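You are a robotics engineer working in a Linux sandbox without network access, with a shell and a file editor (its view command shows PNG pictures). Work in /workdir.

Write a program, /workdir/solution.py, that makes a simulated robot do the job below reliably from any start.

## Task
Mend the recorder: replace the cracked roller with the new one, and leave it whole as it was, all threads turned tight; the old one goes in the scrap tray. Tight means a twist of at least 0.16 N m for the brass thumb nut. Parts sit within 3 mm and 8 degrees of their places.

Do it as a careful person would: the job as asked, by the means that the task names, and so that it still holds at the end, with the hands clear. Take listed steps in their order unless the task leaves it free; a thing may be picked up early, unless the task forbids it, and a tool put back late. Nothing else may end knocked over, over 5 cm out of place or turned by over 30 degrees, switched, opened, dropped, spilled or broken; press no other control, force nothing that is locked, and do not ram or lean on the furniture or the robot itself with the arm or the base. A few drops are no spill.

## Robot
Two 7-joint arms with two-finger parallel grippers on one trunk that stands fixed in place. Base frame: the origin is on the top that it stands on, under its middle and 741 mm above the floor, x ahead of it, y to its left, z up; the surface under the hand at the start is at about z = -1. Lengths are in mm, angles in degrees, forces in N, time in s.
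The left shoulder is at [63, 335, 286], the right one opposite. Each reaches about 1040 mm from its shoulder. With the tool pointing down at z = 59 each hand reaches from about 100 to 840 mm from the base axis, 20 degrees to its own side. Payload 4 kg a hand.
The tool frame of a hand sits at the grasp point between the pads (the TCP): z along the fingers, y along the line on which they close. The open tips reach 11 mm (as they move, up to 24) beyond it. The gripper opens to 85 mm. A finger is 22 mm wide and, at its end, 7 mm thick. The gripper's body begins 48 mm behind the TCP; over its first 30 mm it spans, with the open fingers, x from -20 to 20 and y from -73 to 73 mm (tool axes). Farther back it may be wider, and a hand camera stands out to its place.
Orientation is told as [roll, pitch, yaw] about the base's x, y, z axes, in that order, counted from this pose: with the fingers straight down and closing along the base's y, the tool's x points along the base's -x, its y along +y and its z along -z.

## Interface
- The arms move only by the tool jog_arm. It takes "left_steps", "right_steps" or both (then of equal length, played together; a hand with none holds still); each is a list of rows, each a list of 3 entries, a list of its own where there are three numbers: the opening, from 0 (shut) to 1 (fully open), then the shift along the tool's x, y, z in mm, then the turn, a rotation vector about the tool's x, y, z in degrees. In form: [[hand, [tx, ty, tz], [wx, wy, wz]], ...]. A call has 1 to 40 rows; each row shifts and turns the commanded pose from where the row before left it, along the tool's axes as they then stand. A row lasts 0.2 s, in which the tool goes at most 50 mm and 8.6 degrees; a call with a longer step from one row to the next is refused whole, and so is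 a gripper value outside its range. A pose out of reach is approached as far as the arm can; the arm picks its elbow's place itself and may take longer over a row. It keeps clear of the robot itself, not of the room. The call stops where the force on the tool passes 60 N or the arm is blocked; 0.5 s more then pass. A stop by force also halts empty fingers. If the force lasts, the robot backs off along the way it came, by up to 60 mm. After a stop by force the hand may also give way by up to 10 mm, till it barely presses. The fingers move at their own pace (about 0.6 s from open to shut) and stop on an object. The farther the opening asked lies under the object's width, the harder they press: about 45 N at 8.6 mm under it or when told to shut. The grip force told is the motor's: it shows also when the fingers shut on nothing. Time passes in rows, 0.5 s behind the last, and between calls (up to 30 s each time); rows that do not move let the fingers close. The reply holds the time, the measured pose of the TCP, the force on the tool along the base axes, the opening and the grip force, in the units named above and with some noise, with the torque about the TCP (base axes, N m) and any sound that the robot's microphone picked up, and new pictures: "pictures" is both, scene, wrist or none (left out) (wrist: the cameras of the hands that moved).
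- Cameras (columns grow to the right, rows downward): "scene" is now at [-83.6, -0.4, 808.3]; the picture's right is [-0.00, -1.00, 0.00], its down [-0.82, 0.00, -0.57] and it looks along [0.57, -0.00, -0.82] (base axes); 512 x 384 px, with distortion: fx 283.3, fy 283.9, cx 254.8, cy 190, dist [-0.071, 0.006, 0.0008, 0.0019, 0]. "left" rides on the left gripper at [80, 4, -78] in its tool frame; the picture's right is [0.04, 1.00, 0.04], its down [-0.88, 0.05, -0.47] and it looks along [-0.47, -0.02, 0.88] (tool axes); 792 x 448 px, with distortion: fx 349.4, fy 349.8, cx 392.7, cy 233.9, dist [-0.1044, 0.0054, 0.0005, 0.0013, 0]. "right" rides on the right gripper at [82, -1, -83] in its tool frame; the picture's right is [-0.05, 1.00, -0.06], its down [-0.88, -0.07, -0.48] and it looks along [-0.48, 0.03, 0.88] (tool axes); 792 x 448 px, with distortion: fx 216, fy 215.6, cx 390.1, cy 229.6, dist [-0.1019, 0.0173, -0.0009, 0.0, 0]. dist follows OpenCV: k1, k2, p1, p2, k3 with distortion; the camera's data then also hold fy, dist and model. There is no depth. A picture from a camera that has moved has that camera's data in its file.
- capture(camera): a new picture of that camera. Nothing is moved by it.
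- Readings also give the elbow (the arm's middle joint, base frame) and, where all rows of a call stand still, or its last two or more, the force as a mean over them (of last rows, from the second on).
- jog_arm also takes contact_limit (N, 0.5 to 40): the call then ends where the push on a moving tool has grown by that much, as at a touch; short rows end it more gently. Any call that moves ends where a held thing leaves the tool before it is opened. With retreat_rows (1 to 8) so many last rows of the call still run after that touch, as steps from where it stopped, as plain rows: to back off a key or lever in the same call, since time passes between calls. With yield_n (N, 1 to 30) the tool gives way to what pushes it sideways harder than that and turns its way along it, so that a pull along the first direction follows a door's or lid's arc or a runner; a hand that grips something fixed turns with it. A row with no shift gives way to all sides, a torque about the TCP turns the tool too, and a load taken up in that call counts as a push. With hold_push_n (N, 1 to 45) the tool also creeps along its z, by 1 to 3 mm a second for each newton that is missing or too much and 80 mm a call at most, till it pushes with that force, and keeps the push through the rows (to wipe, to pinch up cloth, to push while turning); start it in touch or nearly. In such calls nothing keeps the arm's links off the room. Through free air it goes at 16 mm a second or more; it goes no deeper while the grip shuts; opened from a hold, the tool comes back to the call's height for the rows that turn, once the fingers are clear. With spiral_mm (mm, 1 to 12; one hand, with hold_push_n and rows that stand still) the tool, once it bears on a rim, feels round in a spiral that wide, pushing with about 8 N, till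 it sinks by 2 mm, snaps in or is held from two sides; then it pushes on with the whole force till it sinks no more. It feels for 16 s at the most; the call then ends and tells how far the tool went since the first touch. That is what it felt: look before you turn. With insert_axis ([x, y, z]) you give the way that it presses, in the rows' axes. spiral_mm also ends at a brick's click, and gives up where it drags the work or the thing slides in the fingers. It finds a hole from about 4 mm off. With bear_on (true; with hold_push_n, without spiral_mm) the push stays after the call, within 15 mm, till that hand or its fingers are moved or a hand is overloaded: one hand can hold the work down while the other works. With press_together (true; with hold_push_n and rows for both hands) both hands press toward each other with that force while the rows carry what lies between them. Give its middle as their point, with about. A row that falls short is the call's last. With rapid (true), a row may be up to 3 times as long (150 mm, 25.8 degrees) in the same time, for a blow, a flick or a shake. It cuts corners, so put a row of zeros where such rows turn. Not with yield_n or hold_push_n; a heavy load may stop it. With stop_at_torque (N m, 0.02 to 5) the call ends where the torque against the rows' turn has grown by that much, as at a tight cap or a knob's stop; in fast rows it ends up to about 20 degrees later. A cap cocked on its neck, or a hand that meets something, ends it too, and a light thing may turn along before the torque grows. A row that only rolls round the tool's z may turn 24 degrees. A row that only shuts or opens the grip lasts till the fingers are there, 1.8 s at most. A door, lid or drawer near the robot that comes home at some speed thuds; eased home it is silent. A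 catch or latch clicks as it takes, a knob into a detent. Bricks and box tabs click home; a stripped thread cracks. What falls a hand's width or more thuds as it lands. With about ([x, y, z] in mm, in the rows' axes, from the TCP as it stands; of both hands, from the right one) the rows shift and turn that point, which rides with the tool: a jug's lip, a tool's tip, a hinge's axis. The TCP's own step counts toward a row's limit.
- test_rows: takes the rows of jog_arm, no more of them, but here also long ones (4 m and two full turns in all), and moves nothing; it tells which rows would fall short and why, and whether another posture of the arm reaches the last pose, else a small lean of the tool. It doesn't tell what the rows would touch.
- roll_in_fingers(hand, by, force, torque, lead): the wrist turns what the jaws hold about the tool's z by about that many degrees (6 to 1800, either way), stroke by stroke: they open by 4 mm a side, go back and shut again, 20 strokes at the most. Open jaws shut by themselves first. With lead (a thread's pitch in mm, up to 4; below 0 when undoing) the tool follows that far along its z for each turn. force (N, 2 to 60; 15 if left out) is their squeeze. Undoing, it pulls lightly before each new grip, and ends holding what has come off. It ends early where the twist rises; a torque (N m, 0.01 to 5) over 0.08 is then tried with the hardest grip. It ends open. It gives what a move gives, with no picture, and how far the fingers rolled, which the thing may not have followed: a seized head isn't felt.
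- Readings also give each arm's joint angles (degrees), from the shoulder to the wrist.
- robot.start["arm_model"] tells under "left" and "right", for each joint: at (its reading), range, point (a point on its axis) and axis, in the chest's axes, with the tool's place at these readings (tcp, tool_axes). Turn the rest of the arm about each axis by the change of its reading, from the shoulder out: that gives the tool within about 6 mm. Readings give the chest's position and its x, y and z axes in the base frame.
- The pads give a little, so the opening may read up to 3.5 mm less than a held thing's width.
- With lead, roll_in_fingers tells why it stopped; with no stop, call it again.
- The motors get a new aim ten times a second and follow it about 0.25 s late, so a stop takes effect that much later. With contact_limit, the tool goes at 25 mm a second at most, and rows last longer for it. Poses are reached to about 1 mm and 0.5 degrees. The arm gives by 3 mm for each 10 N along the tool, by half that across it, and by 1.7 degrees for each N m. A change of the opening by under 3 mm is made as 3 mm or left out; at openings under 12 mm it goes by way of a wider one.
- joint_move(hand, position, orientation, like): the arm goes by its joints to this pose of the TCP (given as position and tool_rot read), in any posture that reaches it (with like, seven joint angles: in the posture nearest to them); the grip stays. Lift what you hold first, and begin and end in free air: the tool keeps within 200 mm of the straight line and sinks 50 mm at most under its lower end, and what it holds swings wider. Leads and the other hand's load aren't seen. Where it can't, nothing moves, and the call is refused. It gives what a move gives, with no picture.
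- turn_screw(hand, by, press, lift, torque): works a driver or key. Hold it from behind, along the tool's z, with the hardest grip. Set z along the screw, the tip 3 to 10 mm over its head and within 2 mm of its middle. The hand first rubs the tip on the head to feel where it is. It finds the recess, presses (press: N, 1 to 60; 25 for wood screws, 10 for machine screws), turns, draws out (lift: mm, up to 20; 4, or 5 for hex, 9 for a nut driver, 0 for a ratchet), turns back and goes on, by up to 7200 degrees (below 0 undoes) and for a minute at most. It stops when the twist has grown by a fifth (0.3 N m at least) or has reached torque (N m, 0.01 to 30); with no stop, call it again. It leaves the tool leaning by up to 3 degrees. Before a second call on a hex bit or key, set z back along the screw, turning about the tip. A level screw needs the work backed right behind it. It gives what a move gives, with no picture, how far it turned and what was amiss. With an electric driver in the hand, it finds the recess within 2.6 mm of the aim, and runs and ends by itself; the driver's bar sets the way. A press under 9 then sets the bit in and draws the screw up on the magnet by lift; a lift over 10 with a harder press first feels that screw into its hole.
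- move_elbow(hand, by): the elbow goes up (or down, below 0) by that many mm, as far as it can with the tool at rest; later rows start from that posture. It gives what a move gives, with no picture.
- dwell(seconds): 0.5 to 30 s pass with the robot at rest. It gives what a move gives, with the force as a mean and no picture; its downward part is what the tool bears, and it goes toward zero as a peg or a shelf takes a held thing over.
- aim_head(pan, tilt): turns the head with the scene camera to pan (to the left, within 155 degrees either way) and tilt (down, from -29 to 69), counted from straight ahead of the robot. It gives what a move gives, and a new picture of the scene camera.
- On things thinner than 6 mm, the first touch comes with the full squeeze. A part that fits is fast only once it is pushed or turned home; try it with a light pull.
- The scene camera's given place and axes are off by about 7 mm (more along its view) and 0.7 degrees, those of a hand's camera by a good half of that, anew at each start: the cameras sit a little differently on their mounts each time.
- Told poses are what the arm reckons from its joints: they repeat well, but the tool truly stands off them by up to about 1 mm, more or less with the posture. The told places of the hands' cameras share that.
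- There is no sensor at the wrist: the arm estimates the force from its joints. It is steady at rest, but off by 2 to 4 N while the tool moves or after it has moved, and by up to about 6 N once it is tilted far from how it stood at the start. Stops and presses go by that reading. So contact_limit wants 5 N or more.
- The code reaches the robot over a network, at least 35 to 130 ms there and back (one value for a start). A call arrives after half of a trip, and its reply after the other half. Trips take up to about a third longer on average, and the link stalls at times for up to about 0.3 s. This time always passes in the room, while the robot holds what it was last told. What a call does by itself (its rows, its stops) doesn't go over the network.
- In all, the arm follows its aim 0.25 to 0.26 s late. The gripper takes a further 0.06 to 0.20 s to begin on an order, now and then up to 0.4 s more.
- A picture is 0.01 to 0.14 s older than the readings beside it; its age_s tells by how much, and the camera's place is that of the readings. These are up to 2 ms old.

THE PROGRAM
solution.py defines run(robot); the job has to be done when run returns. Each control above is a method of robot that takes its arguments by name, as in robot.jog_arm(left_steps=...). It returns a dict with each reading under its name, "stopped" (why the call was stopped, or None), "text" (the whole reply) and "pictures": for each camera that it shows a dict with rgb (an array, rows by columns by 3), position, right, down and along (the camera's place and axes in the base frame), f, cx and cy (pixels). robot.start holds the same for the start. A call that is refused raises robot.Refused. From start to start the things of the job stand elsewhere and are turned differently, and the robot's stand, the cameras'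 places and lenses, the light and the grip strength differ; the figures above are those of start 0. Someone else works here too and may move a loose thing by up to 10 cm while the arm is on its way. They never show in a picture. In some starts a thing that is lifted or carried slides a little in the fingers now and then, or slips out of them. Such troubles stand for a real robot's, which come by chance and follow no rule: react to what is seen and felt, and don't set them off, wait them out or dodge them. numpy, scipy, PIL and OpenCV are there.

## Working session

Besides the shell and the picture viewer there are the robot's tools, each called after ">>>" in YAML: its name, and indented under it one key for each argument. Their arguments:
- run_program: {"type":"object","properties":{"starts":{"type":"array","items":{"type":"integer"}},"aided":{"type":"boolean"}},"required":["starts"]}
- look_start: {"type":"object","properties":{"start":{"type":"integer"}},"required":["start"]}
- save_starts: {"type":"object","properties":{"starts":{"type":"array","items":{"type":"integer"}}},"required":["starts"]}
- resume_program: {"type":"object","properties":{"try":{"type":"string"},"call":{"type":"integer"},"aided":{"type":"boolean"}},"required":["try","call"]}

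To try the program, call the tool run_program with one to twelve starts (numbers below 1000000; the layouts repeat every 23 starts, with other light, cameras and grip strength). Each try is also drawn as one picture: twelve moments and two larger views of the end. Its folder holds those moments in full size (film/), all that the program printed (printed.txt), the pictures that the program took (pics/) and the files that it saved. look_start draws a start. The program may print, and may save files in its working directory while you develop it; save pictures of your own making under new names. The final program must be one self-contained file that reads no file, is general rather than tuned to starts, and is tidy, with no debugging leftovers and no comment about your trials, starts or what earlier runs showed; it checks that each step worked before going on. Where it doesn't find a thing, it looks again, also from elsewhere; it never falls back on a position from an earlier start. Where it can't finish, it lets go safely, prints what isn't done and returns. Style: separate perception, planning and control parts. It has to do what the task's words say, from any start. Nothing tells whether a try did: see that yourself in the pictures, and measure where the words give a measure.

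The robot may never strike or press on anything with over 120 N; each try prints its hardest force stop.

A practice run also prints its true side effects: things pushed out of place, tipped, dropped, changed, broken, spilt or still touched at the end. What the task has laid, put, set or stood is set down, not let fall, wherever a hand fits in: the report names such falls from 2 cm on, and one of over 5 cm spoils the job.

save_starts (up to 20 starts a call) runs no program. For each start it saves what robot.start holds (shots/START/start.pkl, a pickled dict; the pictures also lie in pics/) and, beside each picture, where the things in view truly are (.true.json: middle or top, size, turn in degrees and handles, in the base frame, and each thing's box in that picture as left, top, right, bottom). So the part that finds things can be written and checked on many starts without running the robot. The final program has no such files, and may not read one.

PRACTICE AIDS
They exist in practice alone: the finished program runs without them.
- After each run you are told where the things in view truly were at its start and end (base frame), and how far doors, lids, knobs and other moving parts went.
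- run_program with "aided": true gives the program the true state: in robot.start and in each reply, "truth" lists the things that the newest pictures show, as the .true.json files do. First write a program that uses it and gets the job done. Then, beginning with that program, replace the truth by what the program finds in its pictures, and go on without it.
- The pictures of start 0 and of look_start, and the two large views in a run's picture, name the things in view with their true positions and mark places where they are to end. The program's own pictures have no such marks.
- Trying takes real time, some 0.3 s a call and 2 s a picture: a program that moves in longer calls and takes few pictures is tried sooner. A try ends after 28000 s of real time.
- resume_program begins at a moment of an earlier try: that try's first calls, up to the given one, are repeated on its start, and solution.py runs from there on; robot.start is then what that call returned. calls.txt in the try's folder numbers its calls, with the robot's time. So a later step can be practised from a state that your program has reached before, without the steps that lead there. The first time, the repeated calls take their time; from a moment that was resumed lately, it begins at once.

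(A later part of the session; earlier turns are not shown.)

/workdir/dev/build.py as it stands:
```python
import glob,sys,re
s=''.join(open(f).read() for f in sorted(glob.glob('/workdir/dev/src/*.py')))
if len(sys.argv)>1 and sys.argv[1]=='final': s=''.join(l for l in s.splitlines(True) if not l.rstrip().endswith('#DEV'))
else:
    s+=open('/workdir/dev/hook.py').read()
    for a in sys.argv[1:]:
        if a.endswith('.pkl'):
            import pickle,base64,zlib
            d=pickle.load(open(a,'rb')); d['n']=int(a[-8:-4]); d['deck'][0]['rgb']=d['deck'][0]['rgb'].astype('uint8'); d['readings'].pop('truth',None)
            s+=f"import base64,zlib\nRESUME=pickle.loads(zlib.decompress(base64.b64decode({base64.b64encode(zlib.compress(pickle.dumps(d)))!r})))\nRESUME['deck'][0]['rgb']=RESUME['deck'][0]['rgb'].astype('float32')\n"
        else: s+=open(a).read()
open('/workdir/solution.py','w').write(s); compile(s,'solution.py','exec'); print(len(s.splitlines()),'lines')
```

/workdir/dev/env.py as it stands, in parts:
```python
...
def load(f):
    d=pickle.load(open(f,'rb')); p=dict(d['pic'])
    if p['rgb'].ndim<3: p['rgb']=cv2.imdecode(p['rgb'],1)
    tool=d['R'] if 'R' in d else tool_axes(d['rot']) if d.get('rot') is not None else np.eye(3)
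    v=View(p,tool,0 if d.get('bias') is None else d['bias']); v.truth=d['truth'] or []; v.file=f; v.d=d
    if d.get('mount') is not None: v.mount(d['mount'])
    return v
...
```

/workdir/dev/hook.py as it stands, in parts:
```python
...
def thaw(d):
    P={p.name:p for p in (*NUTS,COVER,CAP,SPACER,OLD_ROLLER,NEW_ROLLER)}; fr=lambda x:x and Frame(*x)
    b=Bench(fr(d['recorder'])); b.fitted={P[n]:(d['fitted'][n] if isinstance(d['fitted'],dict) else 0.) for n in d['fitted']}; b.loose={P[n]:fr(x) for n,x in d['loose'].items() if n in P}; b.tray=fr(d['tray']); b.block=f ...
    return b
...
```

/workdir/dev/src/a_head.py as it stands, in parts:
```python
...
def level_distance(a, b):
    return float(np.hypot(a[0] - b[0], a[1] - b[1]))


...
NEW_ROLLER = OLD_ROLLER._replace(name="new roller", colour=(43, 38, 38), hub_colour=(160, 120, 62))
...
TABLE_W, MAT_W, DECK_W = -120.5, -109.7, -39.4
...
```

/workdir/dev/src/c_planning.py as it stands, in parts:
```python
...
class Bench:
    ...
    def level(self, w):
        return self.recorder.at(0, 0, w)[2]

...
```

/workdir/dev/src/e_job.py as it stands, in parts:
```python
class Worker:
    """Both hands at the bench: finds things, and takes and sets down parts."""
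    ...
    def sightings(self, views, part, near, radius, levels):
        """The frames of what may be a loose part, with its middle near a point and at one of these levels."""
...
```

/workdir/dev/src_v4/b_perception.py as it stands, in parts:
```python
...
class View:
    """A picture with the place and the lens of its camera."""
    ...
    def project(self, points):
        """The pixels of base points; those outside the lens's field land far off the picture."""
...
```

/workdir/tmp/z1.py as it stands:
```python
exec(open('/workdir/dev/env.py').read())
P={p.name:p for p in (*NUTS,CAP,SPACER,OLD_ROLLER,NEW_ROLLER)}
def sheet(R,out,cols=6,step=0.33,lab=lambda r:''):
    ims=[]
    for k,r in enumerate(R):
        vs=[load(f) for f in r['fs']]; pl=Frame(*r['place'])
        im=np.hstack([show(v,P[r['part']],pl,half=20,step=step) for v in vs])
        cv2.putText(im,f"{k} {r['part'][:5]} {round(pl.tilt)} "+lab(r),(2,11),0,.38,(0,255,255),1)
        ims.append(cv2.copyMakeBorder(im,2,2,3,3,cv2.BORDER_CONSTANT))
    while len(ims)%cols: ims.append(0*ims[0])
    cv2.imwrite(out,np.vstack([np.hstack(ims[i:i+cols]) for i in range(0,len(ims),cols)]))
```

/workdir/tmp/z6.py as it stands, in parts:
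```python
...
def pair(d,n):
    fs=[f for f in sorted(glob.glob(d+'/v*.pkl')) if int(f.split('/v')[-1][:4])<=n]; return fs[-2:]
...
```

>>> run_program:
  starts: [130,131,132,133,134,135,136,137,138,139,140,141]

```text
start 130: the program ran to its end; ended at 1413 s after 799 calls; force stops 0; side effects: none; picture: runs/046_start130/film.png
truly, at the start (base frame, mm): new roller middle [634.0, -91.0, 17.0], turned -167.0 degrees; head cover middle [517.0, -5.0, 104.0], turned 87.0 degrees; brass thumb nut middle [514.0, -59.0, 130.0], turned 87.0 degrees; brass thumb nut middle [520.0, 49.0, 130.0], turned 87.0 degrees; reel scrap top [435.0, -219.0, 15.0], turned 174.0 degrees; scrap tray middle [435.0, -219.0, 22.0], turned 174.0 degrees; recorder leaflet middle [214.0, -32.0, 129.0], turned 93.0 degrees; reel tape recorder middle [457.0, -2.0, 72.0], turned 87.0 degrees; tour t-shirt middle [263.0, -478.0, 34.0], its own corners (two of the hem, then the upper outer ends) [[241.0, -417.0, 1.0], [286.0, -469.0, 1.0], [249.0, -583.0, 1.0], [223.0, -501.0, 0.0]], the middle of its top edge [241.0, -493.0, 76.0], 17% lying open; recorder project board middle [500.0, 0.0, 12.0], turned 88.0 degrees
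truly, at the end (base frame, mm): head cover middle [519.0, -7.0, 104.0], turned 86.0 degrees; brass thumb nut middle [515.0, -60.0, 130.0], turned 108.0 degrees; brass thumb nut middle [522.0, 48.0, 130.0], turned -102.0 degrees; cracked roller middle [437.0, -219.0, 21.0], turned -11.0 degrees; reel scrap top [436.0, -220.0, 15.0], turned 174.0 degrees; red patch plug middle [446.0, 425.0, 6.0], turned 110.0 degrees; red patch plug middle [424.0, 488.0, 6.0], turned 131.0 degrees; orange patch plug middle [369.0, 446.0, 6.0], turned -10.0 degrees; tour t-shirt middle [263.0, -478.0, 34.0], its own corners (two of the hem, then the upper outer ends) [[241.0, -417.0, 1.0], [286.0, -469.0, 1.0], [249.0, -583.0, 1.0], [223.0, -501.0, 0.0]], the middle of its top edge [241.0, -493.0, 76.0], 17% lying open; orange patch plug middle [333.0, 447.0, 6.0], turned -167.0 degrees; red patch lead middle [431.0, 546.0, 5.0]; orange patch lead middle [354.0, 555.0, 2.0]; scrap tray middle [436.0, -220.0, 22.0], turned 174.0 degrees
The new roller is in, the recorder is whole again and the cracked roller is in the scrap tray.

start 131: the program ran to its end; ended at 1648 s after 916 calls; force stops 0; side effects: none; picture: runs/046_start131/film.png
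truly, at the start (base frame, mm): new roller middle [563.0, -330.0, 17.0], turned 103.0 degrees; head cover middle [539.0, -42.0, 104.0], turned 87.0 degrees; brass thumb nut middle [537.0, -98.0, 131.0], turned 87.0 degrees; brass thumb nut middle [542.0, 13.0, 131.0], turned 87.0 degrees; reel scrap top [443.0, -301.0, 12.0], turned 41.0 degrees; reel tape recorder middle [478.0, -39.0, 71.0], turned 87.0 degrees; scrap tray middle [443.0, -301.0, 19.0], turned 41.0 degrees; tour t-shirt middle [318.0, -548.0, 31.0], its own corners (two of the hem, then the upper outer ends) [[291.0, -490.0, -2.0], [341.0, -538.0, -2.0], [312.0, -655.0, -2.0], [281.0, -575.0, -3.0]], the middle of its top edge [297.0, -565.0, 73.0], 17% lying open; recorder project board middle [514.0, -53.0, 9.0], turned 93.0 degrees; recorder leaflet middle [182.0, 35.0, 122.0], turned 90.0 degrees
truly, at the end (base frame, mm): head cover middle [541.0, -44.0, 104.0], turned 88.0 degrees; brass thumb nut middle [537.0, -98.0, 131.0], turned 29.0 degrees; brass thumb nut middle [543.0, 13.0, 131.0], turned 170.0 degrees; cracked roller middle [445.0, -300.0, 18.0], turned 20.0 degrees; reel scrap top [444.0, -301.0, 12.0], turned 41.0 degrees; red patch plug middle [418.0, 391.0, 8.0], turned -3.0 degrees; tour t-shirt middle [318.0, -548.0, 31.0], its own corners (two of the hem, then the upper outer ends) [[291.0, -490.0, -2.0], [341.0, -538.0, -2.0], [312.0, -655.0, -2.0], [281.0, -575.0, -3.0]], the middle of its top edge [297.0, -565.0, 73.0], 17% lying open; red patch lead middle [435.0, 468.0, 0.0]; red patch plug middle [412.0, 359.0, 3.0], turned 155.0 degrees; orange patch lead middle [325.0, 458.0, -1.0]; scrap tray middle [444.0, -301.0, 19.0], turned 41.0 degrees; orange patch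 plug middle [353.0, 351.0, 3.0], turned -57.0 degrees; orange patch plug middle [298.0, 348.0, 3.0], turned -170.0 degrees
The new roller is in, the recorder is whole again and the cracked roller is in the scrap tray.

start 132: the program ran to its end; ended at 1479 s after 828 calls; force stops 0; side effects: none; picture: runs/046_start132/film.png
truly, at the start (base frame, mm): new roller middle [604.0, -230.0, 11.0], turned -13.0 degrees; head cover middle [571.0, -54.0, 96.0], turned 90.0 degrees; brass thumb nut middle [572.0, -107.0, 122.0], turned 90.0 degrees; brass thumb nut middle [571.0, -1.0, 122.0], turned 90.0 degrees; reel scrap top [413.0, -266.0, 9.0], turned -94.0 degrees; reel tape recorder middle [512.0, -54.0, 65.0], turned 90.0 degrees; recorder project board middle [521.0, -41.0, 6.0], turned 86.0 degrees; recorder leaflet middle [188.0, -36.0, 125.0], turned 88.0 degrees; scrap tray middle [413.0, -266.0, 16.0], turned -94.0 degrees
truly, at the end (base frame, mm): head cover middle [571.0, -55.0, 96.0], turned 91.0 degrees; brass thumb nut middle [572.0, -108.0, 122.0], turned -77.0 degrees; brass thumb nut middle [572.0, -1.0, 122.0], turned -106.0 degrees; cracked roller middle [413.0, -267.0, 15.0], turned -64.0 degrees; reel scrap top [413.0, -266.0, 9.0], turned -94.0 degrees; orange patch plug middle [409.0, 410.0, 0.0], turned -14.0 degrees; red patch plug middle [448.0, 407.0, 0.0], turned -172.0 degrees; orange patch plug middle [373.0, 413.0, 0.0], turned -166.0 degrees; red patch plug middle [483.0, 405.0, 0.0], turned -48.0 degrees; tour t-shirt middle [265.0, -509.0, 29.0], its own corners (two of the hem, then the upper outer ends) [[245.0, -447.0, -5.0], [289.0, -501.0, -5.0], [246.0, -613.0, -5.0], [224.0, -530.0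, -5.0]], the middle of its top edge [242.0, -523.0, 70.0], 17% lying open; orange patch lead middle [399.0, 520.0, -4.0]; red patch lead middle [474.0, 514.0, -4.0]; scrap tray middle [413.0, -266.0, 16.0], turned -94.0 degrees
The new roller is in, the recorder is whole again and the cracked roller is in the scrap tray.

start 133: the program ran to its end; ended at 1649 s after 1039 calls; force stops 0; side effects: none; picture: runs/046_start133/film.png
truly, at the start (base frame, mm): head cover middle [610.0, 156.0, 104.0], turned 86.0 degrees; brass thumb nut middle [607.0, 102.0, 130.0], turned 86.0 degrees; brass thumb nut middle [614.0, 210.0, 130.0], turned 86.0 degrees; reel scrap top [506.0, -147.0, 16.0], turned 22.0 degrees; recorder leaflet middle [270.0, 295.0, 128.0], turned 73.0 degrees; scrap tray middle [506.0, -147.0, 23.0], turned 22.0 degrees; tour t-shirt middle [285.0, -295.0, 34.0], its own corners (two of the hem, then the upper outer ends) [[268.0, -232.0, 0.0], [309.0, -288.0, 0.0], [262.0, -398.0, 0.0], [244.0, -314.0, 0.0]], the middle of its top edge [262.0, -308.0, 75.0], 17% lying open; reel tape recorder middle [550.0, 160.0, 72.0], turned 86.0 degrees
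truly, at the end (base frame, mm): head cover middle [610.0, 156.0, 104.0], turned 86.0 degrees; brass thumb nut middle [607.0, 102.0, 130.0], turned 145.0 degrees; brass thumb nut middle [614.0, 210.0, 130.0], turned 127.0 degrees; cracked roller middle [504.0, -152.0, 22.0], turned 67.0 degrees; reel scrap top [508.0, -150.0, 16.0], turned 20.0 degrees; recorder leaflet middle [270.0, 295.0, 128.0], turned 73.0 degrees; tour t-shirt middle [285.0, -295.0, 34.0], its own corners (two of the hem, then the upper outer ends) [[268.0, -232.0, 0.0], [309.0, -288.0, 0.0], [262.0, -398.0, 0.0], [244.0, -314.0, 0.0]], the middle of its top edge [262.0, -308.0, 75.0], 17% lying open; red patch plug middle [562.0, 559.0, 5.0], turned -166.0 degrees; orange patch plug middle [386.0, 623.0, 5.0], turned -156.0 degrees; orange patch plug middle [452.0, 666.0, 5.0], turned 4.0 degrees; red patch lead middle [513.0, 671.0, 1.0]
The new roller is in, the recorder is whole again and the cracked roller is in the scrap tray.

start 134: the program ran to its end; ended at 1623 s after 1052 calls; force stops 0; side effects: none; picture: runs/046_start134/film.png
truly, at the start (base frame, mm): new roller middle [627.0, -78.0, 14.0], turned 95.0 degrees; head cover middle [575.0, 143.0, 100.0], turned 78.0 degrees; brass thumb nut middle [564.0, 91.0, 127.0], turned 78.0 degrees; brass thumb nut middle [586.0, 196.0, 127.0], turned 78.0 degrees; reel scrap top [548.0, -159.0, 15.0], turned 160.0 degrees; reel tape recorder middle [517.0, 156.0, 69.0], turned 78.0 degrees; recorder project board middle [540.0, 142.0, 10.0], turned 86.0 degrees; recorder leaflet middle [199.0, 44.0, 126.0], turned 88.0 degrees; tour t-shirt middle [288.0, -328.0, 32.0], its own corners (two of the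 hem, then the upper outer ends) [[267.0, -266.0, -1.0], [311.0, -320.0, -1.0], [269.0, -432.0, -1.0], [247.0, -349.0, -2.0]], the middle of its top edge [265.0, -342.0, 74.0], 17% lying open; scrap tray middle [548.0, -160.0, 22.0], turned 160.0 degrees
truly, at the end (base frame, mm): head cover middle [579.0, 143.0, 100.0], turned 78.0 degrees; brass thumb nut middle [567.0, 91.0, 127.0], turned -41.0 degrees; brass thumb nut middle [589.0, 195.0, 127.0], turned -28.0 degrees; cracked roller middle [551.0, -163.0, 21.0], turned 107.0 degrees; reel scrap top [550.0, -160.0, 15.0], turned 160.0 degrees; tour t-shirt middle [288.0, -328.0, 32.0], its own corners (two of the hem, then the upper outer ends) [[267.0, -266.0, -1.0], [311.0, -320.0, -1.0], [269.0, -432.0, -1.0], [247.0, -349.0, -2.0]], the middle of its top edge [265.0, -342.0, 74.0], 17% lying open; orange patch plug middle [424.0, 590.0, 4.0], turned -12.0 degrees; orange patch plug middle [389.0, 593.0, 4.0], turned -172.0 degrees; red patch plug middle [466.0, 605.0, 4.0], turned -9.0 degrees; red patch plug middle [543.0, 600.0, 4.0], turned -9.0 degrees
The new roller is in, the recorder is whole again and the cracked roller is in the scrap tray.

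start 135: the program ran to its end; ended at 1726 s after 1091 calls; force stops 0; side effects: none; picture: runs/046_start135/film.png
truly, at the start (base frame, mm): new roller middle [584.0, -253.0, 9.0], turned 8.0 degrees; head cover middle [537.0, -73.0, 97.0], turned 79.0 degrees; brass thumb nut middle [527.0, -126.0, 123.0], turned 79.0 degrees; brass thumb nut middle [547.0, -20.0, 123.0], turned 79.0 degrees; reel scrap top [412.0, -325.0, 7.0], turned -138.0 degrees; scrap tray middle [412.0, -325.0, 14.0], turned -138.0 degrees; reel tape recorder middle [478.0, -62.0, 65.0], turned 79.0 degrees; recorder project board middle [509.0, -66.0, 5.0], turned 85.0 degrees; recorder leaflet middle [211.0, 42.0, 115.0], turned 81.0 degrees; tour t-shirt middle [249.0, -532.0, 27.0], its own corners (two of the hem, then the upper outer ends) [[230.0, -470.0, -7.0], [273.0, -524.0, -7.0], [229.0, -636.0, -7.0], [208.0, -552.0, -7.0]], the middle of its top edge [226.0, -545.0, 69.0], 17% lying open
truly, at the end (base frame, mm): head cover middle [538.0, -75.0, 96.0], turned 79.0 degrees; brass thumb nut middle [527.0, -127.0, 123.0], turned -115.0 degrees; brass thumb nut middle [548.0, -21.0, 123.0], turned -9.0 degrees; cracked roller middle [413.0, -322.0, 13.0], turned 33.0 degrees; reel scrap top [412.0, -325.0, 7.0], turned -138.0 degrees; red patch plug middle [455.0, 419.0, -1.0], turned -148.0 degrees; red patch plug middle [499.0, 439.0, -1.0], turned -141.0 degrees; red patch lead middle [414.0, 518.0, -4.0]; orange patch lead middle [383.0, 489.0, -5.0]; orange patch plug middle [382.0, 373.0, -1.0], turned -14.0 degrees; orange patch plug middle [364.0, 388.0, -1.0], turned -6.0 degrees; scrap tray middle [412.0, -325.0, 14.0], turned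 -138.0 degrees; tour t-shirt middle [249.0, -532.0, 27.0], its own corners (two of the hem, then the upper outer ends) [[230.0, -470.0, -7.0], [273.0, -524.0, -7.0], [229.0, -636.0, -7.0], [208.0, -552.0, -7.0]], the middle of its top edge [226.0, -545.0, 69.0], 17% lying open
The new roller is in, the recorder is whole again and the cracked roller is in the scrap tray.

start 136: the program ran to its end; ended at 1661 s after 1038 calls; force stops 0; side effects: none; picture: runs/046_start136/film.png
truly, at the start (base frame, mm): new roller middle [623.0, -225.0, 9.0], turned -40.0 degrees; head cover middle [534.0, -48.0, 98.0], turned 95.0 degrees; brass thumb nut middle [538.0, -102.0, 125.0], turned 95.0 degrees; brass thumb nut middle [529.0, 7.0, 125.0], turned 95.0 degrees; reel scrap top [433.0, -315.0, 8.0], turned 95.0 degrees; scrap tray middle [433.0, -315.0, 14.0], turned 95.0 degrees; reel tape recorder middle [473.0, -53.0, 66.0], turned 95.0 degrees; tour t-shirt middle [270.0, -509.0, 27.0], its own corners (two of the hem, then the upper outer ends) [[248.0, -448.0, -7.0], [293.0, -500.0, -7.0], [255.0, -614.0, -7.0], [230.0, -532.0, -7.0]], the middle of its top edge [248.0, -524.0, 68.0], 17% lying open; recorder project board middle [507.0, -31.0, 5.0], turned 88.0 degrees; recorder leaflet middle [207.0, 60.0, 119.0], turned 92.0 degrees
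truly, at the end (base frame, mm): head cover middle [534.0, -47.0, 98.0], turned 95.0 degrees; brass thumb nut middle [538.0, -102.0, 125.0], turned -44.0 degrees; brass thumb nut middle [529.0, 7.0, 125.0], turned 104.0 degrees; cracked roller middle [433.0, -314.0, 13.0], turned 62.0 degrees; reel scrap top [434.0, -315.0, 8.0], turned 95.0 degrees; red patch plug middle [419.0, 460.0, -1.0], turned -24.0 degrees; red patch plug middle [432.0, 374.0, -1.0], turned -59.0 degrees; tour t-shirt middle [270.0, -509.0, 27.0], its own corners (two of the hem, then the upper outer ends) [[248.0, -448.0, -7.0], [293.0, -500.0, -7.0], [255.0, -614.0, -7.0], [230.0, -532.0, -7.0]], the middle of its top edge [248.0, -524.0, 68.0], 17% lying open; orange patch plug middle [367.0, 362.0, -1.0], turned -15.0 degrees; scrap tray middle [434.0, -315.0, 14.0], turned 95.0 degrees; red patch lead middle [508.0, 479.0, -5.0]; orange patch lead middle [347.0, 480.0, -5.0]; orange patch plug middle [315.0, 380.0, -1.0], turned 8.0 degrees
The new roller is in, the recorder is whole again and the cracked roller is in the scrap tray.

start 137: the program ran to its end; ended at 1828 s after 1205 calls; force stops 0; side effects: none; picture: runs/046_start137/film.png
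truly, at the start (base frame, mm): head cover middle [568.0, -49.0, 106.0], turned 75.0 degrees; brass thumb nut middle [554.0, -102.0, 133.0], turned 75.0 degrees; brass thumb nut middle [582.0, 5.0, 133.0], turned 75.0 degrees; reel scrap top [403.0, -256.0, 15.0], turned -6.0 degrees; recorder leaflet middle [203.0, 9.0, 129.0], turned 100.0 degrees; reel tape recorder middle [509.0, -33.0, 74.0], turned 75.0 degrees; scrap tray middle [403.0, -256.0, 22.0], turned -6.0 degrees; recorder project board middle [520.0, -40.0, 12.0], turned 86.0 degrees
truly, at the end (base frame, mm): head cover middle [569.0, -50.0, 106.0], turned 75.0 degrees; brass thumb nut middle [554.0, -102.0, 133.0], turned -175.0 degrees; brass thumb nut middle [583.0, 5.0, 133.0], turned -128.0 degrees; cracked roller middle [404.0, -253.0, 21.0], turned -18.0 degrees; reel scrap top [401.0, -256.0, 15.0], turned -6.0 degrees; red patch plug middle [440.0, 405.0, 6.0], turned -175.0 degrees; orange patch plug middle [401.0, 407.0, 6.0], turned -12.0 degrees; red patch plug middle [475.0, 403.0, 6.0], turned -34.0 degrees; orange patch plug middle [365.0, 410.0, 6.0], turned -171.0 degrees; tour t-shirt middle [272.0, -512.0, 34.0], its own corners (two of the hem, then the upper outer ends) [[251.0, -451.0, 1.0], [295.0, -504.0, 1.0], [255.0, -617.0, 1.0], [232.0, -534.0, 0.0]], the middle of its top edge [249.0, -526.0, 76.0], 17% lying open; red patch lead middle [464.0, 514.0, 2.0]; orange patch lead middle [389.0, 519.0, 2.0]; scrap tray middle [401.0, -256.0, 22.0], turned -6.0 degrees
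The new roller is in, the recorder is whole again and the cracked roller is in the scrap tray.

start 138: the program ran to its end; ended at 1597 s after 959 calls; force stops 0; side effects: none; picture: runs/046_start138/film.png
truly, at the start (base frame, mm): new roller middle [497.0, -197.0, 16.0], turned -45.0 degrees; head cover middle [579.0, -16.0, 100.0], turned 97.0 degrees; brass thumb nut middle [586.0, -68.0, 126.0], turned 97.0 degrees; brass thumb nut middle [573.0, 36.0, 126.0], turned 97.0 degrees; reel scrap top [483.0, -296.0, 14.0], turned 156.0 degrees; scrap tray middle [483.0, -296.0, 21.0], turned 156.0 degrees; recorder leaflet middle [209.0, -10.0, 124.0], turned 92.0 degrees; tour t-shirt middle [275.0, -465.0, 34.0], its own corners (two of the hem, then the upper outer ends) [[255.0, -403.0, 0.0], [298.0, -457.0, 0.0], [255.0, -569.0, 0.0], [234.0, -485.0, 0.0]], the middle of its top edge [251.0, -478.0, 75.0], 17% lying open; reel tape recorder middle [522.0, -23.0, 70.0], turned 97.0 degrees; recorder project board middle [535.0, 1.0, 11.0], turned 85.0 degrees
truly, at the end (base frame, mm): head cover middle [580.0, -16.0, 100.0], turned 97.0 degrees; brass thumb nut middle [586.0, -68.0, 126.0], turned -42.0 degrees; brass thumb nut middle [573.0, 36.0, 126.0], turned -29.0 degrees; cracked roller middle [482.0, -299.0, 20.0], turned 110.0 degrees; reel scrap top [483.0, -295.0, 14.0], turned 156.0 degrees; orange patch plug middle [426.0, 452.0, 6.0], turned -14.0 degrees; red patch plug middle [465.0, 448.0, 6.0], turned -176.0 degrees; orange patch plug middle [390.0, 455.0, 6.0], turned -172.0 degrees; tour t-shirt middle [275.0, -465.0, 34.0], its own corners (two of the hem, then the upper outer ends) [[255.0, -403.0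, 0.0], [298.0, -457.0, 0.0], [255.0, -569.0, 0.0], [234.0, -485.0, 0.0]], the middle of its top edge [251.0, -478.0, 75.0], 17% lying open; red patch plug middle [501.0, 445.0, 6.0], turned -37.0 degrees; orange patch lead middle [417.0, 563.0, 2.0]; red patch lead middle [492.0, 556.0, 2.0]; scrap tray middle [483.0, -295.0, 21.0], turned 156.0 degrees
The new roller is in, the recorder is whole again and the cracked roller is in the scrap tray.

start 139: the program ran to its end; ended at 1499 s after 973 calls; force stops 0; side effects: none; picture: runs/046_start139/film.png
truly, at the start (base frame, mm): head cover middle [550.0, 172.0, 95.0], turned 85.0 degrees; brass thumb nut middle [546.0, 120.0, 121.0], turned 85.0 degrees; brass thumb nut middle [554.0, 225.0, 121.0], turned 85.0 degrees; reel scrap top [527.0, -149.0, 9.0], turned -150.0 degrees; scrap tray middle [527.0, -149.0, 16.0], turned -150.0 degrees; recorder leaflet middle [271.0, 315.0, 121.0], turned 88.0 degrees; reel tape recorder middle [492.0, 177.0, 64.0], turned 85.0 degrees; tour t-shirt middle [256.0, -301.0, 28.0], its own corners (two of the hem, then the upper outer ends) [[236.0, -239.0, -5.0], [279.0, -293.0, -5.0], [237.0, -406.0, -5.0], [215.0, -323.0, -6.0]], the middle of its top edge [233.0, -315.0, 70.0], 17% lying open; recorder project board middle [509.0, 168.0, 6.0], turned 86.0 degrees
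truly, at the end (base frame, mm): head cover middle [552.0, 172.0, 95.0], turned 85.0 degrees; brass thumb nut middle [547.0, 120.0, 121.0], turned 36.0 degrees; brass thumb nut middle [556.0, 225.0, 121.0], turned -2.0 degrees; cracked roller middle [528.0, -150.0, 15.0], turned 14.0 degrees; reel scrap top [528.0, -149.0, 9.0], turned -150.0 degrees; recorder leaflet middle [271.0, 315.0, 121.0], turned 88.0 degrees; red patch plug middle [475.0, 572.0, 0.0], turned -13.0 degrees; red patch plug middle [411.0, 614.0, 0.0], turned 166.0 degrees; tour t-shirt middle [256.0, -301.0, 28.0], its own corners (two of the hem, then the upper outer ends) [[236.0, -239.0, -5.0], [279.0, -293.0, -5.0], [237.0, -406.0, -5.0], [215.0, -323.0, -6.0]], the middle of its top edge [233.0, -315.0, 70.0], 17% lying open; orange patch plug middle [394.0, 617.0, 0.0], turned 7.0 degrees; orange patch plug middle [315.0, 592.0, 0.0], turned -175.0 degrees; reel tape recorder middle [494.0, 177.0, 64.0], turned 85.0 degrees
The new roller is in, the recorder is whole again and the cracked roller is in the scrap tray.

start 140: the program ran to its end; ended at 1762 s after 1182 calls; force stops 0; side effects: none; picture: runs/046_start140/film.png
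truly, at the start (base frame, mm): new roller middle [512.0, -191.0, 20.0], turned -63.0 degrees; head cover middle [546.0, 39.0, 102.0], turned 95.0 degrees; brass thumb nut middle [550.0, -15.0, 128.0], turned 95.0 degrees; brass thumb nut middle [541.0, 94.0, 128.0], turned 95.0 degrees; reel scrap top [405.0, -183.0, 12.0], turned 0.0 degrees; reel tape recorder middle [485.0, 34.0, 70.0], turned 95.0 degrees; recorder leaflet middle [186.0, -22.0, 126.0], turned 92.0 degrees; scrap tray middle [405.0, -183.0, 19.0], turned 0.0 degrees; recorder project board middle [510.0, 50.0, 9.0], turned 87.0 degrees; tour t-shirt middle [265.0, -423.0, 31.0], its own corners (two of the hem, then the upper outer ends) [[244.0, -362.0, -2.0], [288.0, -415.0, -2.0], [248.0, -528.0, -2.0], [225.0, -445.0, -3.0]], the middle of its top edge [242.0, -438.0, 73.0], 17% lying open
truly, at the end (base frame, mm): head cover middle [546.0, 38.0, 102.0], turned 94.0 degrees; brass thumb nut middle [550.0, -16.0, 128.0], turned 177.0 degrees; brass thumb nut middle [541.0, 93.0, 128.0], turned -57.0 degrees; cracked roller middle [406.0, -184.0, 18.0], turned -11.0 degrees; reel scrap top [405.0, -184.0, 12.0], turned 0.0 degrees; red patch plug middle [427.0, 496.0, 3.0], turned -174.0 degrees; red patch plug middle [463.0, 494.0, 3.0], turned -41.0 degrees; orange patch plug middle [388.0, 498.0, 3.0], turned -13.0 degrees; tour t-shirt middle [265.0, -423.0, 31.0], its own corners (two of the hem, then the upper outer ends) [[244.0, -362.0, -2.0], [288.0, -415.0, -2.0], [248.0, -528.0, -2.0], [225.0, -445.0, -3.0]], the middle of its top edge [242.0, -438.0, 73.0], 17% lying open; orange patch plug middle [352.0, 500.0, 3.0], turned -167.0 degrees; red patch lead middle [451.0,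 604.0, -1.0]; orange patch lead middle [376.0, 608.0, -1.0]
The new roller is in, the recorder is whole again and the cracked roller is in the scrap tray.

start 141: the program ran to its end; ended at 248 s after 125 calls; force stops 0; side effects: none; picture: runs/046_start141/film.png
truly, at the start (base frame, mm): new roller middle [566.0, -196.0, 22.0], turned 40.0 degrees; head cover middle [576.0, 56.0, 101.0], turned 103.0 degrees; brass thumb nut middle [588.0, 5.0, 127.0], turned 103.0 degrees; brass thumb nut middle [563.0, 108.0, 127.0], turned 103.0 degrees; reel scrap top [472.0, -212.0, 15.0], turned -80.0 degrees; scrap tray middle [472.0, -212.0, 22.0], turned -80.0 degrees; recorder leaflet middle [256.0, 39.0, 129.0], turned 87.0 degrees; reel tape recorder middle [519.0, 43.0, 70.0], turned 103.0 degrees; tour t-shirt middle [342.0, -469.0, 34.0], its own corners (two of the hem, then the upper outer ends) [[315.0, -410.0, 1.0], [364.0, -459.0, 1.0], [335.0, -575.0, 1.0], [304.0, -495.0, 0.0]], the middle of its top edge [321.0, -486.0, 76.0], 17% lying open; recorder project board middle [541.0, 25.0, 11.0], turned 92.0 degrees
truly, at the end (base frame, mm): new roller middle [566.0, -196.0, 22.0], turned 40.0 degrees; head cover middle [576.0, 56.0, 101.0], turned 103.0 degrees; brass thumb nut middle [588.0, 5.0, 127.0], turned 103.0 degrees; brass thumb nut middle [563.0, 108.0, 127.0], turned 103.0 degrees; reel scrap top [472.0, -212.0, 15.0], turned -80.0 degrees; tour t-shirt middle [342.0, -469.0, 34.0], its own corners (two of the hem, then the upper outer ends) [[315.0, -410.0, 1.0], [364.0, -459.0, 1.0], [335.0, -575.0, 1.0], [304.0, -495.0, 0.0]], the middle of its top edge [321.0, -486.0, 76.0], 17% lying open; red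 patch plug middle [487.0, 468.0, 6.0], turned -14.0 degrees; red patch plug middle [388.0, 509.0, 6.0], turned 155.0 degrees; orange patch plug middle [349.0, 463.0, 6.0], turned 3.0 degrees; orange patch plug middle [298.0, 481.0, 6.0], turned 142.0 degrees; orange patch lead middle [355.0, 572.0, 2.0]; red patch lead middle [478.0, 587.0, 2.0]; scrap tray middle [472.0, -212.0, 22.0], turned -80.0 degrees
Could not find supplies: the new roller is nowhere to be seen. Not done: find supplies, unscrew the left nut, unscrew the right nut, take off the cover, pull off the cap, take off the spacer, scrap the cracked roller, fit the new roller, fit the spacer, press on the cap, fit the cover, screw on the left nut, screw on the right nut, free hands.
```

```bash
cd /workdir && ls runs/046_start141 runs/046_start141/pics | head -80; cat tmp/z6.py; grep -n capture runs/046_start141/calls.txt | tail -40 | cut -c1-80
```

```text
runs/046_start141:
calls.txt
film
film.png
pics
printed.txt
solution.py

runs/046_start141/pics:
000_left.json
000_left.png
000_right.json
000_right.png
000_scene.json
000_scene.png
001_left.json
001_left.png
002_right.json
002_right.png
009_scene.json
009_scene.png
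013_left.json
013_left.png
023_left.json
023_left.png
025_left.json
025_left.png
027_left.json
027_left.png
030_left.json
030_left.png
032_left.json
032_left.png
034_left.json
034_left.png
037_left.json
037_left.png
039_left.json
039_left.png
041_left.json
041_left.png
045_left.json
045_left.png
051_right.json
051_right.png
054_right.json
054_right.png
056_right.json
056_right.png
058_right.json
058_right.png
061_right.json
061_right.png
063_right.json
063_right.png
065_right.json
065_right.png
069_right.json
069_right.png
072_right.json
072_right.png
075_right.json
075_right.png
078_right.json
078_right.png
081_right.json
081_right.png
084_right.json
084_right.png
087_right.json
087_right.png
091_right.json
091_right.png
093_right.json
093_right.png
100_left.json
100_left.png
102_left.json
102_left.png
106_left.json
exec(open('/workdir/tmp/z1.py').read())
import re
def pair(d,n):
    fs=[f for f in sorted(glob.glob(d+'/v*.pkl')) if int(f.split('/v')[-1][:4])<=n]; return fs[-2:]
def rec(d,n,part,local=None,radius=30):
    fs=pair(d,n); vs=[load(f) for f in fs]; b=thaw(vs[0].d['state'])
    if local is None:
        l=[l for l in open(d+'/notes.txt') if l.startswith(f'{n} ') and 'close' in l][0]; local=eval(re.search(r'array\((\[[^]]*\])',l).group(1))
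    pl=measure_part(vs,part,Frame(b.recorder.to_base(local),scale=b.scale)); print(d[9:],n,part.name,b.recorder.to_local(DEBUG['place'].origin).round(),bool(pl),DEBUG['parts'].round(2).tolist())
    return dict(fs=fs,part=part.name,place=DEV.fr(DEBUG['place']))
def srch(d,n,part,T):
    vs=[load(f) for f in pair(d,n)]; w=Worker.__new__(Worker); w.bench=b=thaw(vs[0].d['state'])
    c=np.mean([v.position+v.axes[2]*(b.mat_z-v.position[2])/v.axes[2,2] for v in vs],0)
    out=[b.recorder.to_local(x.origin).round() for x in w.sightings(vs,part,c,160,np.arange(b.level(TABLE_W),b.level(15),6)+part.height/2)]
    print(d[9:],n,'centre',b.recorder.to_local(c).round(),'found',out)
    for s,m,pl,parts,ok in DEBUG['tried']: print('   ',round(s,2),b.recorder.to_local(m).round(),ok,'<<<' if level_distance(b.recorder.to_local(m),T)<12 else '')
18:18 37.1 s capture
20:20 39.4 s capture
22:22 41.0 s capture
24:24 43.0 s capture
26:26 45.1 s capture
28:28 47.3 s capture
30:30 48.8 s capture
32:32 51.0 s capture
34:34 53.6 s capture
37:37 56.8 s capture
42:42 65.1 s capture
44:44 67.4 s capture
46:46 69.5 s capture
48:48 71.5 s capture
50:50 73.8 s capture
52:52 75.2 s capture
54:54 77.5 s capture
57:57 81.6 s capture
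60:60 83.6 s capture
62:62 84.8 s capture
65:65 88.8 s capture
67:67 90.0 s capture
70:70 94.1 s capture
72:72 95.3 s capture
75:75 106.9 s capture
77:77 108.2 s capture
82:82 125.6 s capture
84:84 126.9 s capture
87:87 142.7 s capture
89:89 143.9 s capture
92:92 158.2 s capture
94:94 159.4 s capture
99:99 179.9 s capture
101:101 181.1 s capture
106:106 195.9 s capture
108:108 197.2 s capture
113:113 214.8 s capture
115:115 216.0 s capture
121:121 232.4 s capture
123:123 233.7 s capture
```

View /workdir/runs/046_start141/film.png

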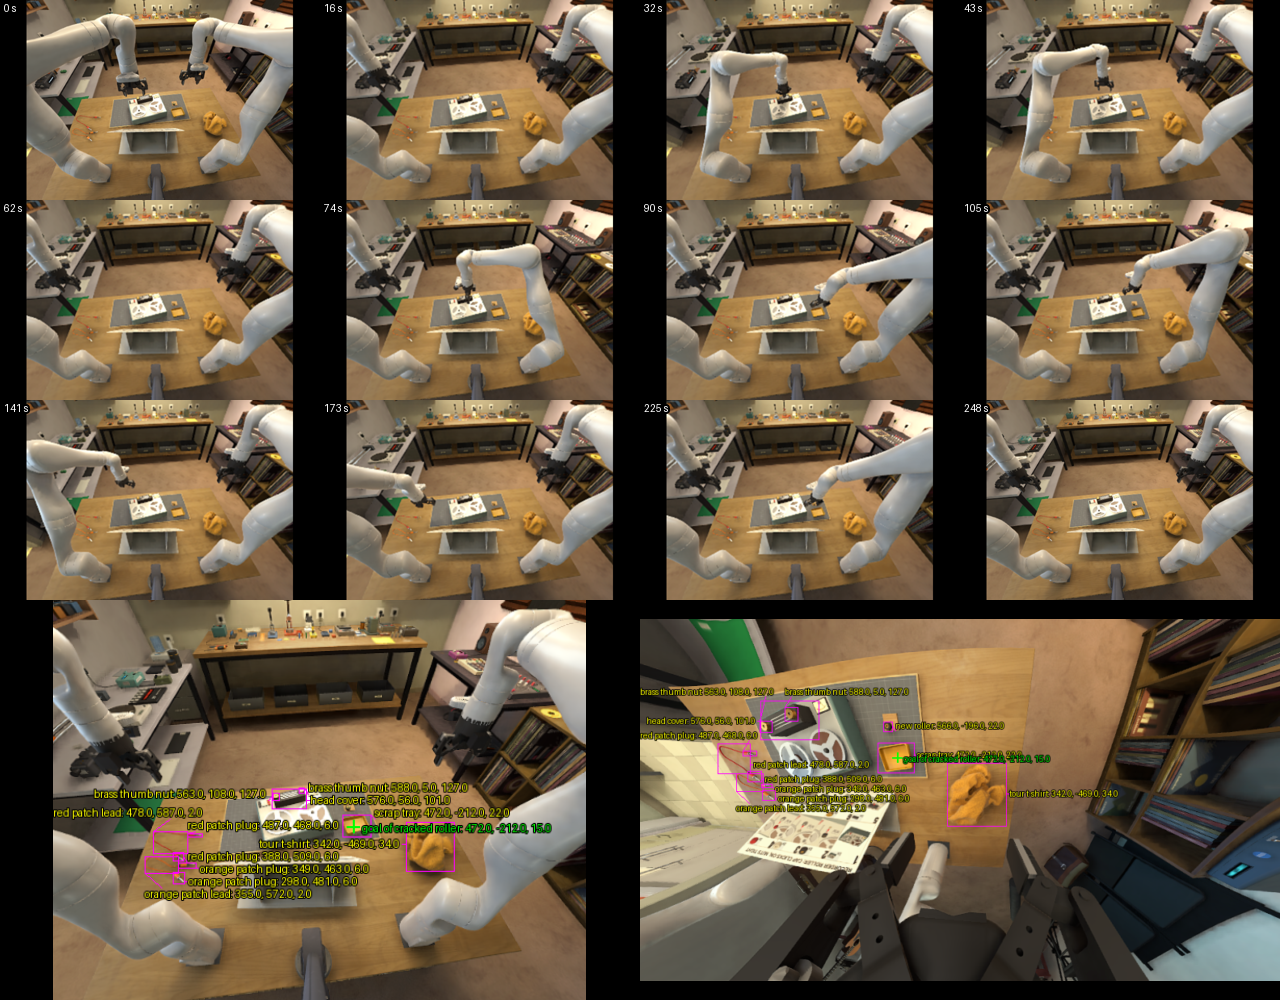

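```bash
cd /workdir && cat tmp/z1.py; cat runs/046_start141/pics/072_right.json | head -c 700; cat > tmp/w1.py <<'E'
exec(open('/workdir/tmp/z6.py').read())
import json
tiles=[]
for n in (69,72,75,78,81,84,87,91,93):
    f=f'runs/046_start141/pics/{n:03d}_right'; p=json.load(open(f+'.json')); p['rgb']=cv2.imread(f+'.png')[...,::-1]
    v=View(p); x,y=v.project([566,-196,22]).round().astype(int)
    im=cv2.copyMakeBorder(np.ascontiguousarray(p['rgb']),40,40,40,40,0)
    if 0<=x<792 and 0<=y<448: tiles.append(cv2.resize(im[y+10:y+70,x+10:x+70],(300,300),interpolation=cv2.INTER_CUBIC))
tiles+= [0*tiles[0]]*(-len(tiles)%4)
cv2.imwrite('tmp/s.png',np.vstack([np.hstack(tiles[i:i+4]) for i in range(0,len(tiles),4)])[...,::-1])
E
python tmp/w1.py
```

```text
exec(open('/workdir/dev/env.py').read())
P={p.name:p for p in (*NUTS,CAP,SPACER,OLD_ROLLER,NEW_ROLLER)}
def sheet(R,out,cols=6,step=0.33,lab=lambda r:''):
    ims=[]
    for k,r in enumerate(R):
        vs=[load(f) for f in r['fs']]; pl=Frame(*r['place'])
        im=np.hstack([show(v,P[r['part']],pl,half=20,step=step) for v in vs])
        cv2.putText(im,f"{k} {r['part'][:5]} {round(pl.tilt)} "+lab(r),(2,11),0,.38,(0,255,255),1)
        ims.append(cv2.copyMakeBorder(im,2,2,3,3,cv2.BORDER_CONSTANT))
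    while len(ims)%cols: ims.append(0*ims[0])
    cv2.imwrite(out,np.vstack([np.hstack(ims[i:i+cols]) for i in range(0,len(ims),cols)]))
{"position": [616.4, -213.6, 299.2], "right": [0.2542, -0.9664, -0.0372], "down": [-0.9646, -0.2562, 0.064], "along": [-0.0714, 0.0197, -0.9972], "f": 160.7, "cx": 399.1, "cy": 228.5, "fy": 160.8, "dist": [-0.0529, 0.0031, -0.0009, -0.0006, 0], "model": "radial", "age_s": 0.04}
```

View /workdir/tmp/s.png

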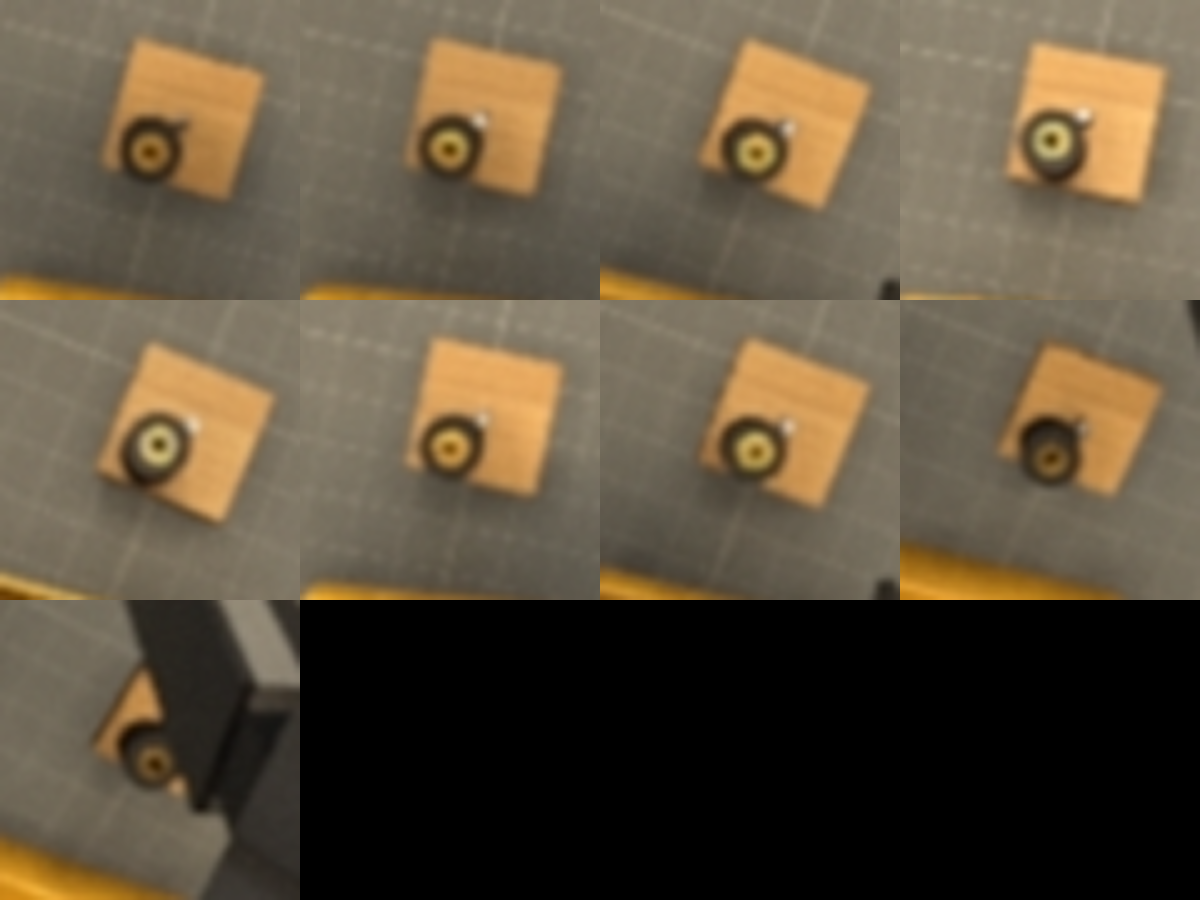

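```bash
cd /workdir && cp solution.py dev/final_v1.py && cat > dev/exp_first.py <<'E'
def EDIT(rep,steps): return [*steps[:2],steps[-1]]
E
python dev/build.py dev/exp_first.py
```

```text
1712 lines
```

>>> run_program:
  starts: [141]
  aided: true

```text
start 141: the program ran to its end; ended at 246 s after 126 calls; force stops 0; side effects: none; picture: runs/047_start141/film.png
truly, at the start (base frame, mm): new roller middle [566.0, -196.0, 22.0], turned 40.0 degrees; head cover middle [576.0, 56.0, 101.0], turned 103.0 degrees; brass thumb nut middle [588.0, 5.0, 127.0], turned 103.0 degrees; brass thumb nut middle [563.0, 108.0, 127.0], turned 103.0 degrees; reel scrap top [472.0, -212.0, 15.0], turned -80.0 degrees; scrap tray middle [472.0, -212.0, 22.0], turned -80.0 degrees; recorder leaflet middle [256.0, 39.0, 129.0], turned 87.0 degrees; reel tape recorder middle [519.0, 43.0, 70.0], turned 103.0 degrees; tour t-shirt middle [342.0, -469.0, 34.0], its own corners (two of the hem, then the upper outer ends) [[315.0, -410.0, 1.0], [364.0, -459.0, 1.0], [335.0, -575.0, 1.0], [304.0, -495.0, 0.0]], the middle of its top edge [321.0, -486.0, 76.0], 17% lying open; recorder project board middle [541.0, 25.0, 11.0], turned 92.0 degrees
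truly, at the end (base frame, mm): new roller middle [566.0, -196.0, 22.0], turned 40.0 degrees; head cover middle [576.0, 56.0, 101.0], turned 103.0 degrees; brass thumb nut middle [588.0, 5.0, 127.0], turned 103.0 degrees; brass thumb nut middle [563.0, 108.0, 127.0], turned 103.0 degrees; reel scrap top [472.0, -212.0, 15.0], turned -80.0 degrees; tour t-shirt middle [342.0, -469.0, 34.0], its own corners (two of the hem, then the upper outer ends) [[315.0, -410.0, 1.0], [364.0, -459.0, 1.0], [335.0, -575.0, 1.0], [304.0, -495.0, 0.0]], the middle of its top edge [321.0, -486.0, 76.0], 17% lying open; red patch plug middle [487.0, 468.0, 6.0], turned -14.0 degrees; red patch plug middle [388.0, 509.0, 6.0], turned 155.0 degrees; orange patch plug middle [349.0, 463.0, 6.0], turned 3.0 degrees; orange patch plug middle [298.0, 481.0, 6.0], turned 142.0 degrees; orange patch lead middle [355.0, 572.0, 2.0]; red patch lead middle [478.0, 587.0, 2.0]; scrap tray middle [472.0, -212.0, 22.0], turned -80.0 degrees
Could not find supplies: the new roller is nowhere to be seen. Not done: find supplies, free hands.
```

```bash
cd /workdir && cut -c1-220 runs/047_start141/notes.txt; cat > tmp/w2.py <<'E'
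exec(open('/workdir/tmp/z6.py').read())
np.set_printoptions(precision=2,suppress=True,linewidth=200)
d='runs/047_start141'
for l in open(d+'/notes.txt'):
    if ' search ' in l:
        n=int(l.split()[0]); vs=[load(f) for f in pair(d,n)]; w=Worker.__new__(Worker); w.bench=b=thaw(vs[0].d['state'])
        c=np.mean([v.position+v.axes[2]*(b.mat_z-v.position[2])/v.axes[2,2] for v in vs],0)
        out=list(w.sightings(vs,NEW_ROLLER,c,160,np.arange(b.level(TABLE_W),b.level(15),6)+5.6))
        print(n,b.mat_z,len(out),len(DEBUG['tried']))
        for s,m,pl,parts,ok in DEBUG['tried']:
            if level_distance(m,(566,-196))<15: print('   ',round(s,2),m,pl.origin,pl.tilt,ok,parts.round(2).tolist())
        if n>90: break
E
python tmp/w2.py
```

```text
2 0 == 12 get_bearings
31 50 recorder [575.56  56.59 120.  ] 103.37 1.002 (array([576.,  56., 120.]), 103.0) [-1.19 -0.96  5.94 -0.06  0.06  0.03] 9
53 77 right [576.01  56.13 120.  ] 103.24 1.003 (array([576.,  56., 120.]), 103.0) [-1.64  0.77  0.99  0.23  0.17 -0.13] 7
56 81 == 13 find_supplies
66 90 slabs (array([ 472.03, -211.27]), 100.0) ([472.0, -212.0, 22.0], -80.0) None
71 95 search new roller None ('true', array([-243.,  -68.,  -98.]), 0) 0
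76 108 search new roller None ('true', array([-243.,  -68.,  -98.]), 0) 16
83 128 search new roller None ('true', array([-243.,  -68.,  -98.]), 0) 16
88 145 search new roller None ('true', array([-243.,  -68.,  -98.]), 0) 16
93 160 search new roller None ('true', array([-243.,  -68.,  -98.]), 0) 16
100 180 search new roller None ('true', array([-243.,  -68.,  -98.]), 0) 16
107 196 search new roller None ('true', array([-243.,  -68.,  -98.]), 0) 16
114 214 search new roller None ('true', array([-243.,  -68.,  -98.]), 0) 16
121 231 search new roller None ('true', array([-243.,  -68.,  -98.]), 0) 16
121 231 FAILED ['mend', 'persist', 'find_supplies']
71 10.08884079975779 0 16
    1.55 [ 567.5  -194.51   22.87] [ 566.34 -195.18   19.62] 0.0 False [[0.0, 0.09, 1.0, -1.36, 0.98], [0.0, 0.08, 1.0, -1.3, 0.97]]
    0.85 [ 559.57 -187.12    4.87] [ 564.87 -192.74   12.41] 21.90347877338291 False [[0.0, 0.08, 1.0, -1.61, 0.95], [0.0, 0.19, 1.0, -0.79, 0.84]]
76 10.08884079975779 0 16
    1.75 [ 570.24 -190.87   28.87] [ 565.21 -195.93   18.99] 0.0 False [[0.0, 0.11, 1.0, -1.42, 0.82], [0.0, 0.15, 1.0, -1.53, 0.78]]
    1.64 [ 562.85 -198.8    16.87] [ 565.09 -196.04   18.87] 0.0 False [[0.0, 0.11, 1.0, -1.39, 0.82], [0.0, 0.14, 1.0, -1.51, 0.78]]
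83 10.08884079975779 0 16
88 10.08884079975779 0 16
93 10.08884079975779 0 16
```

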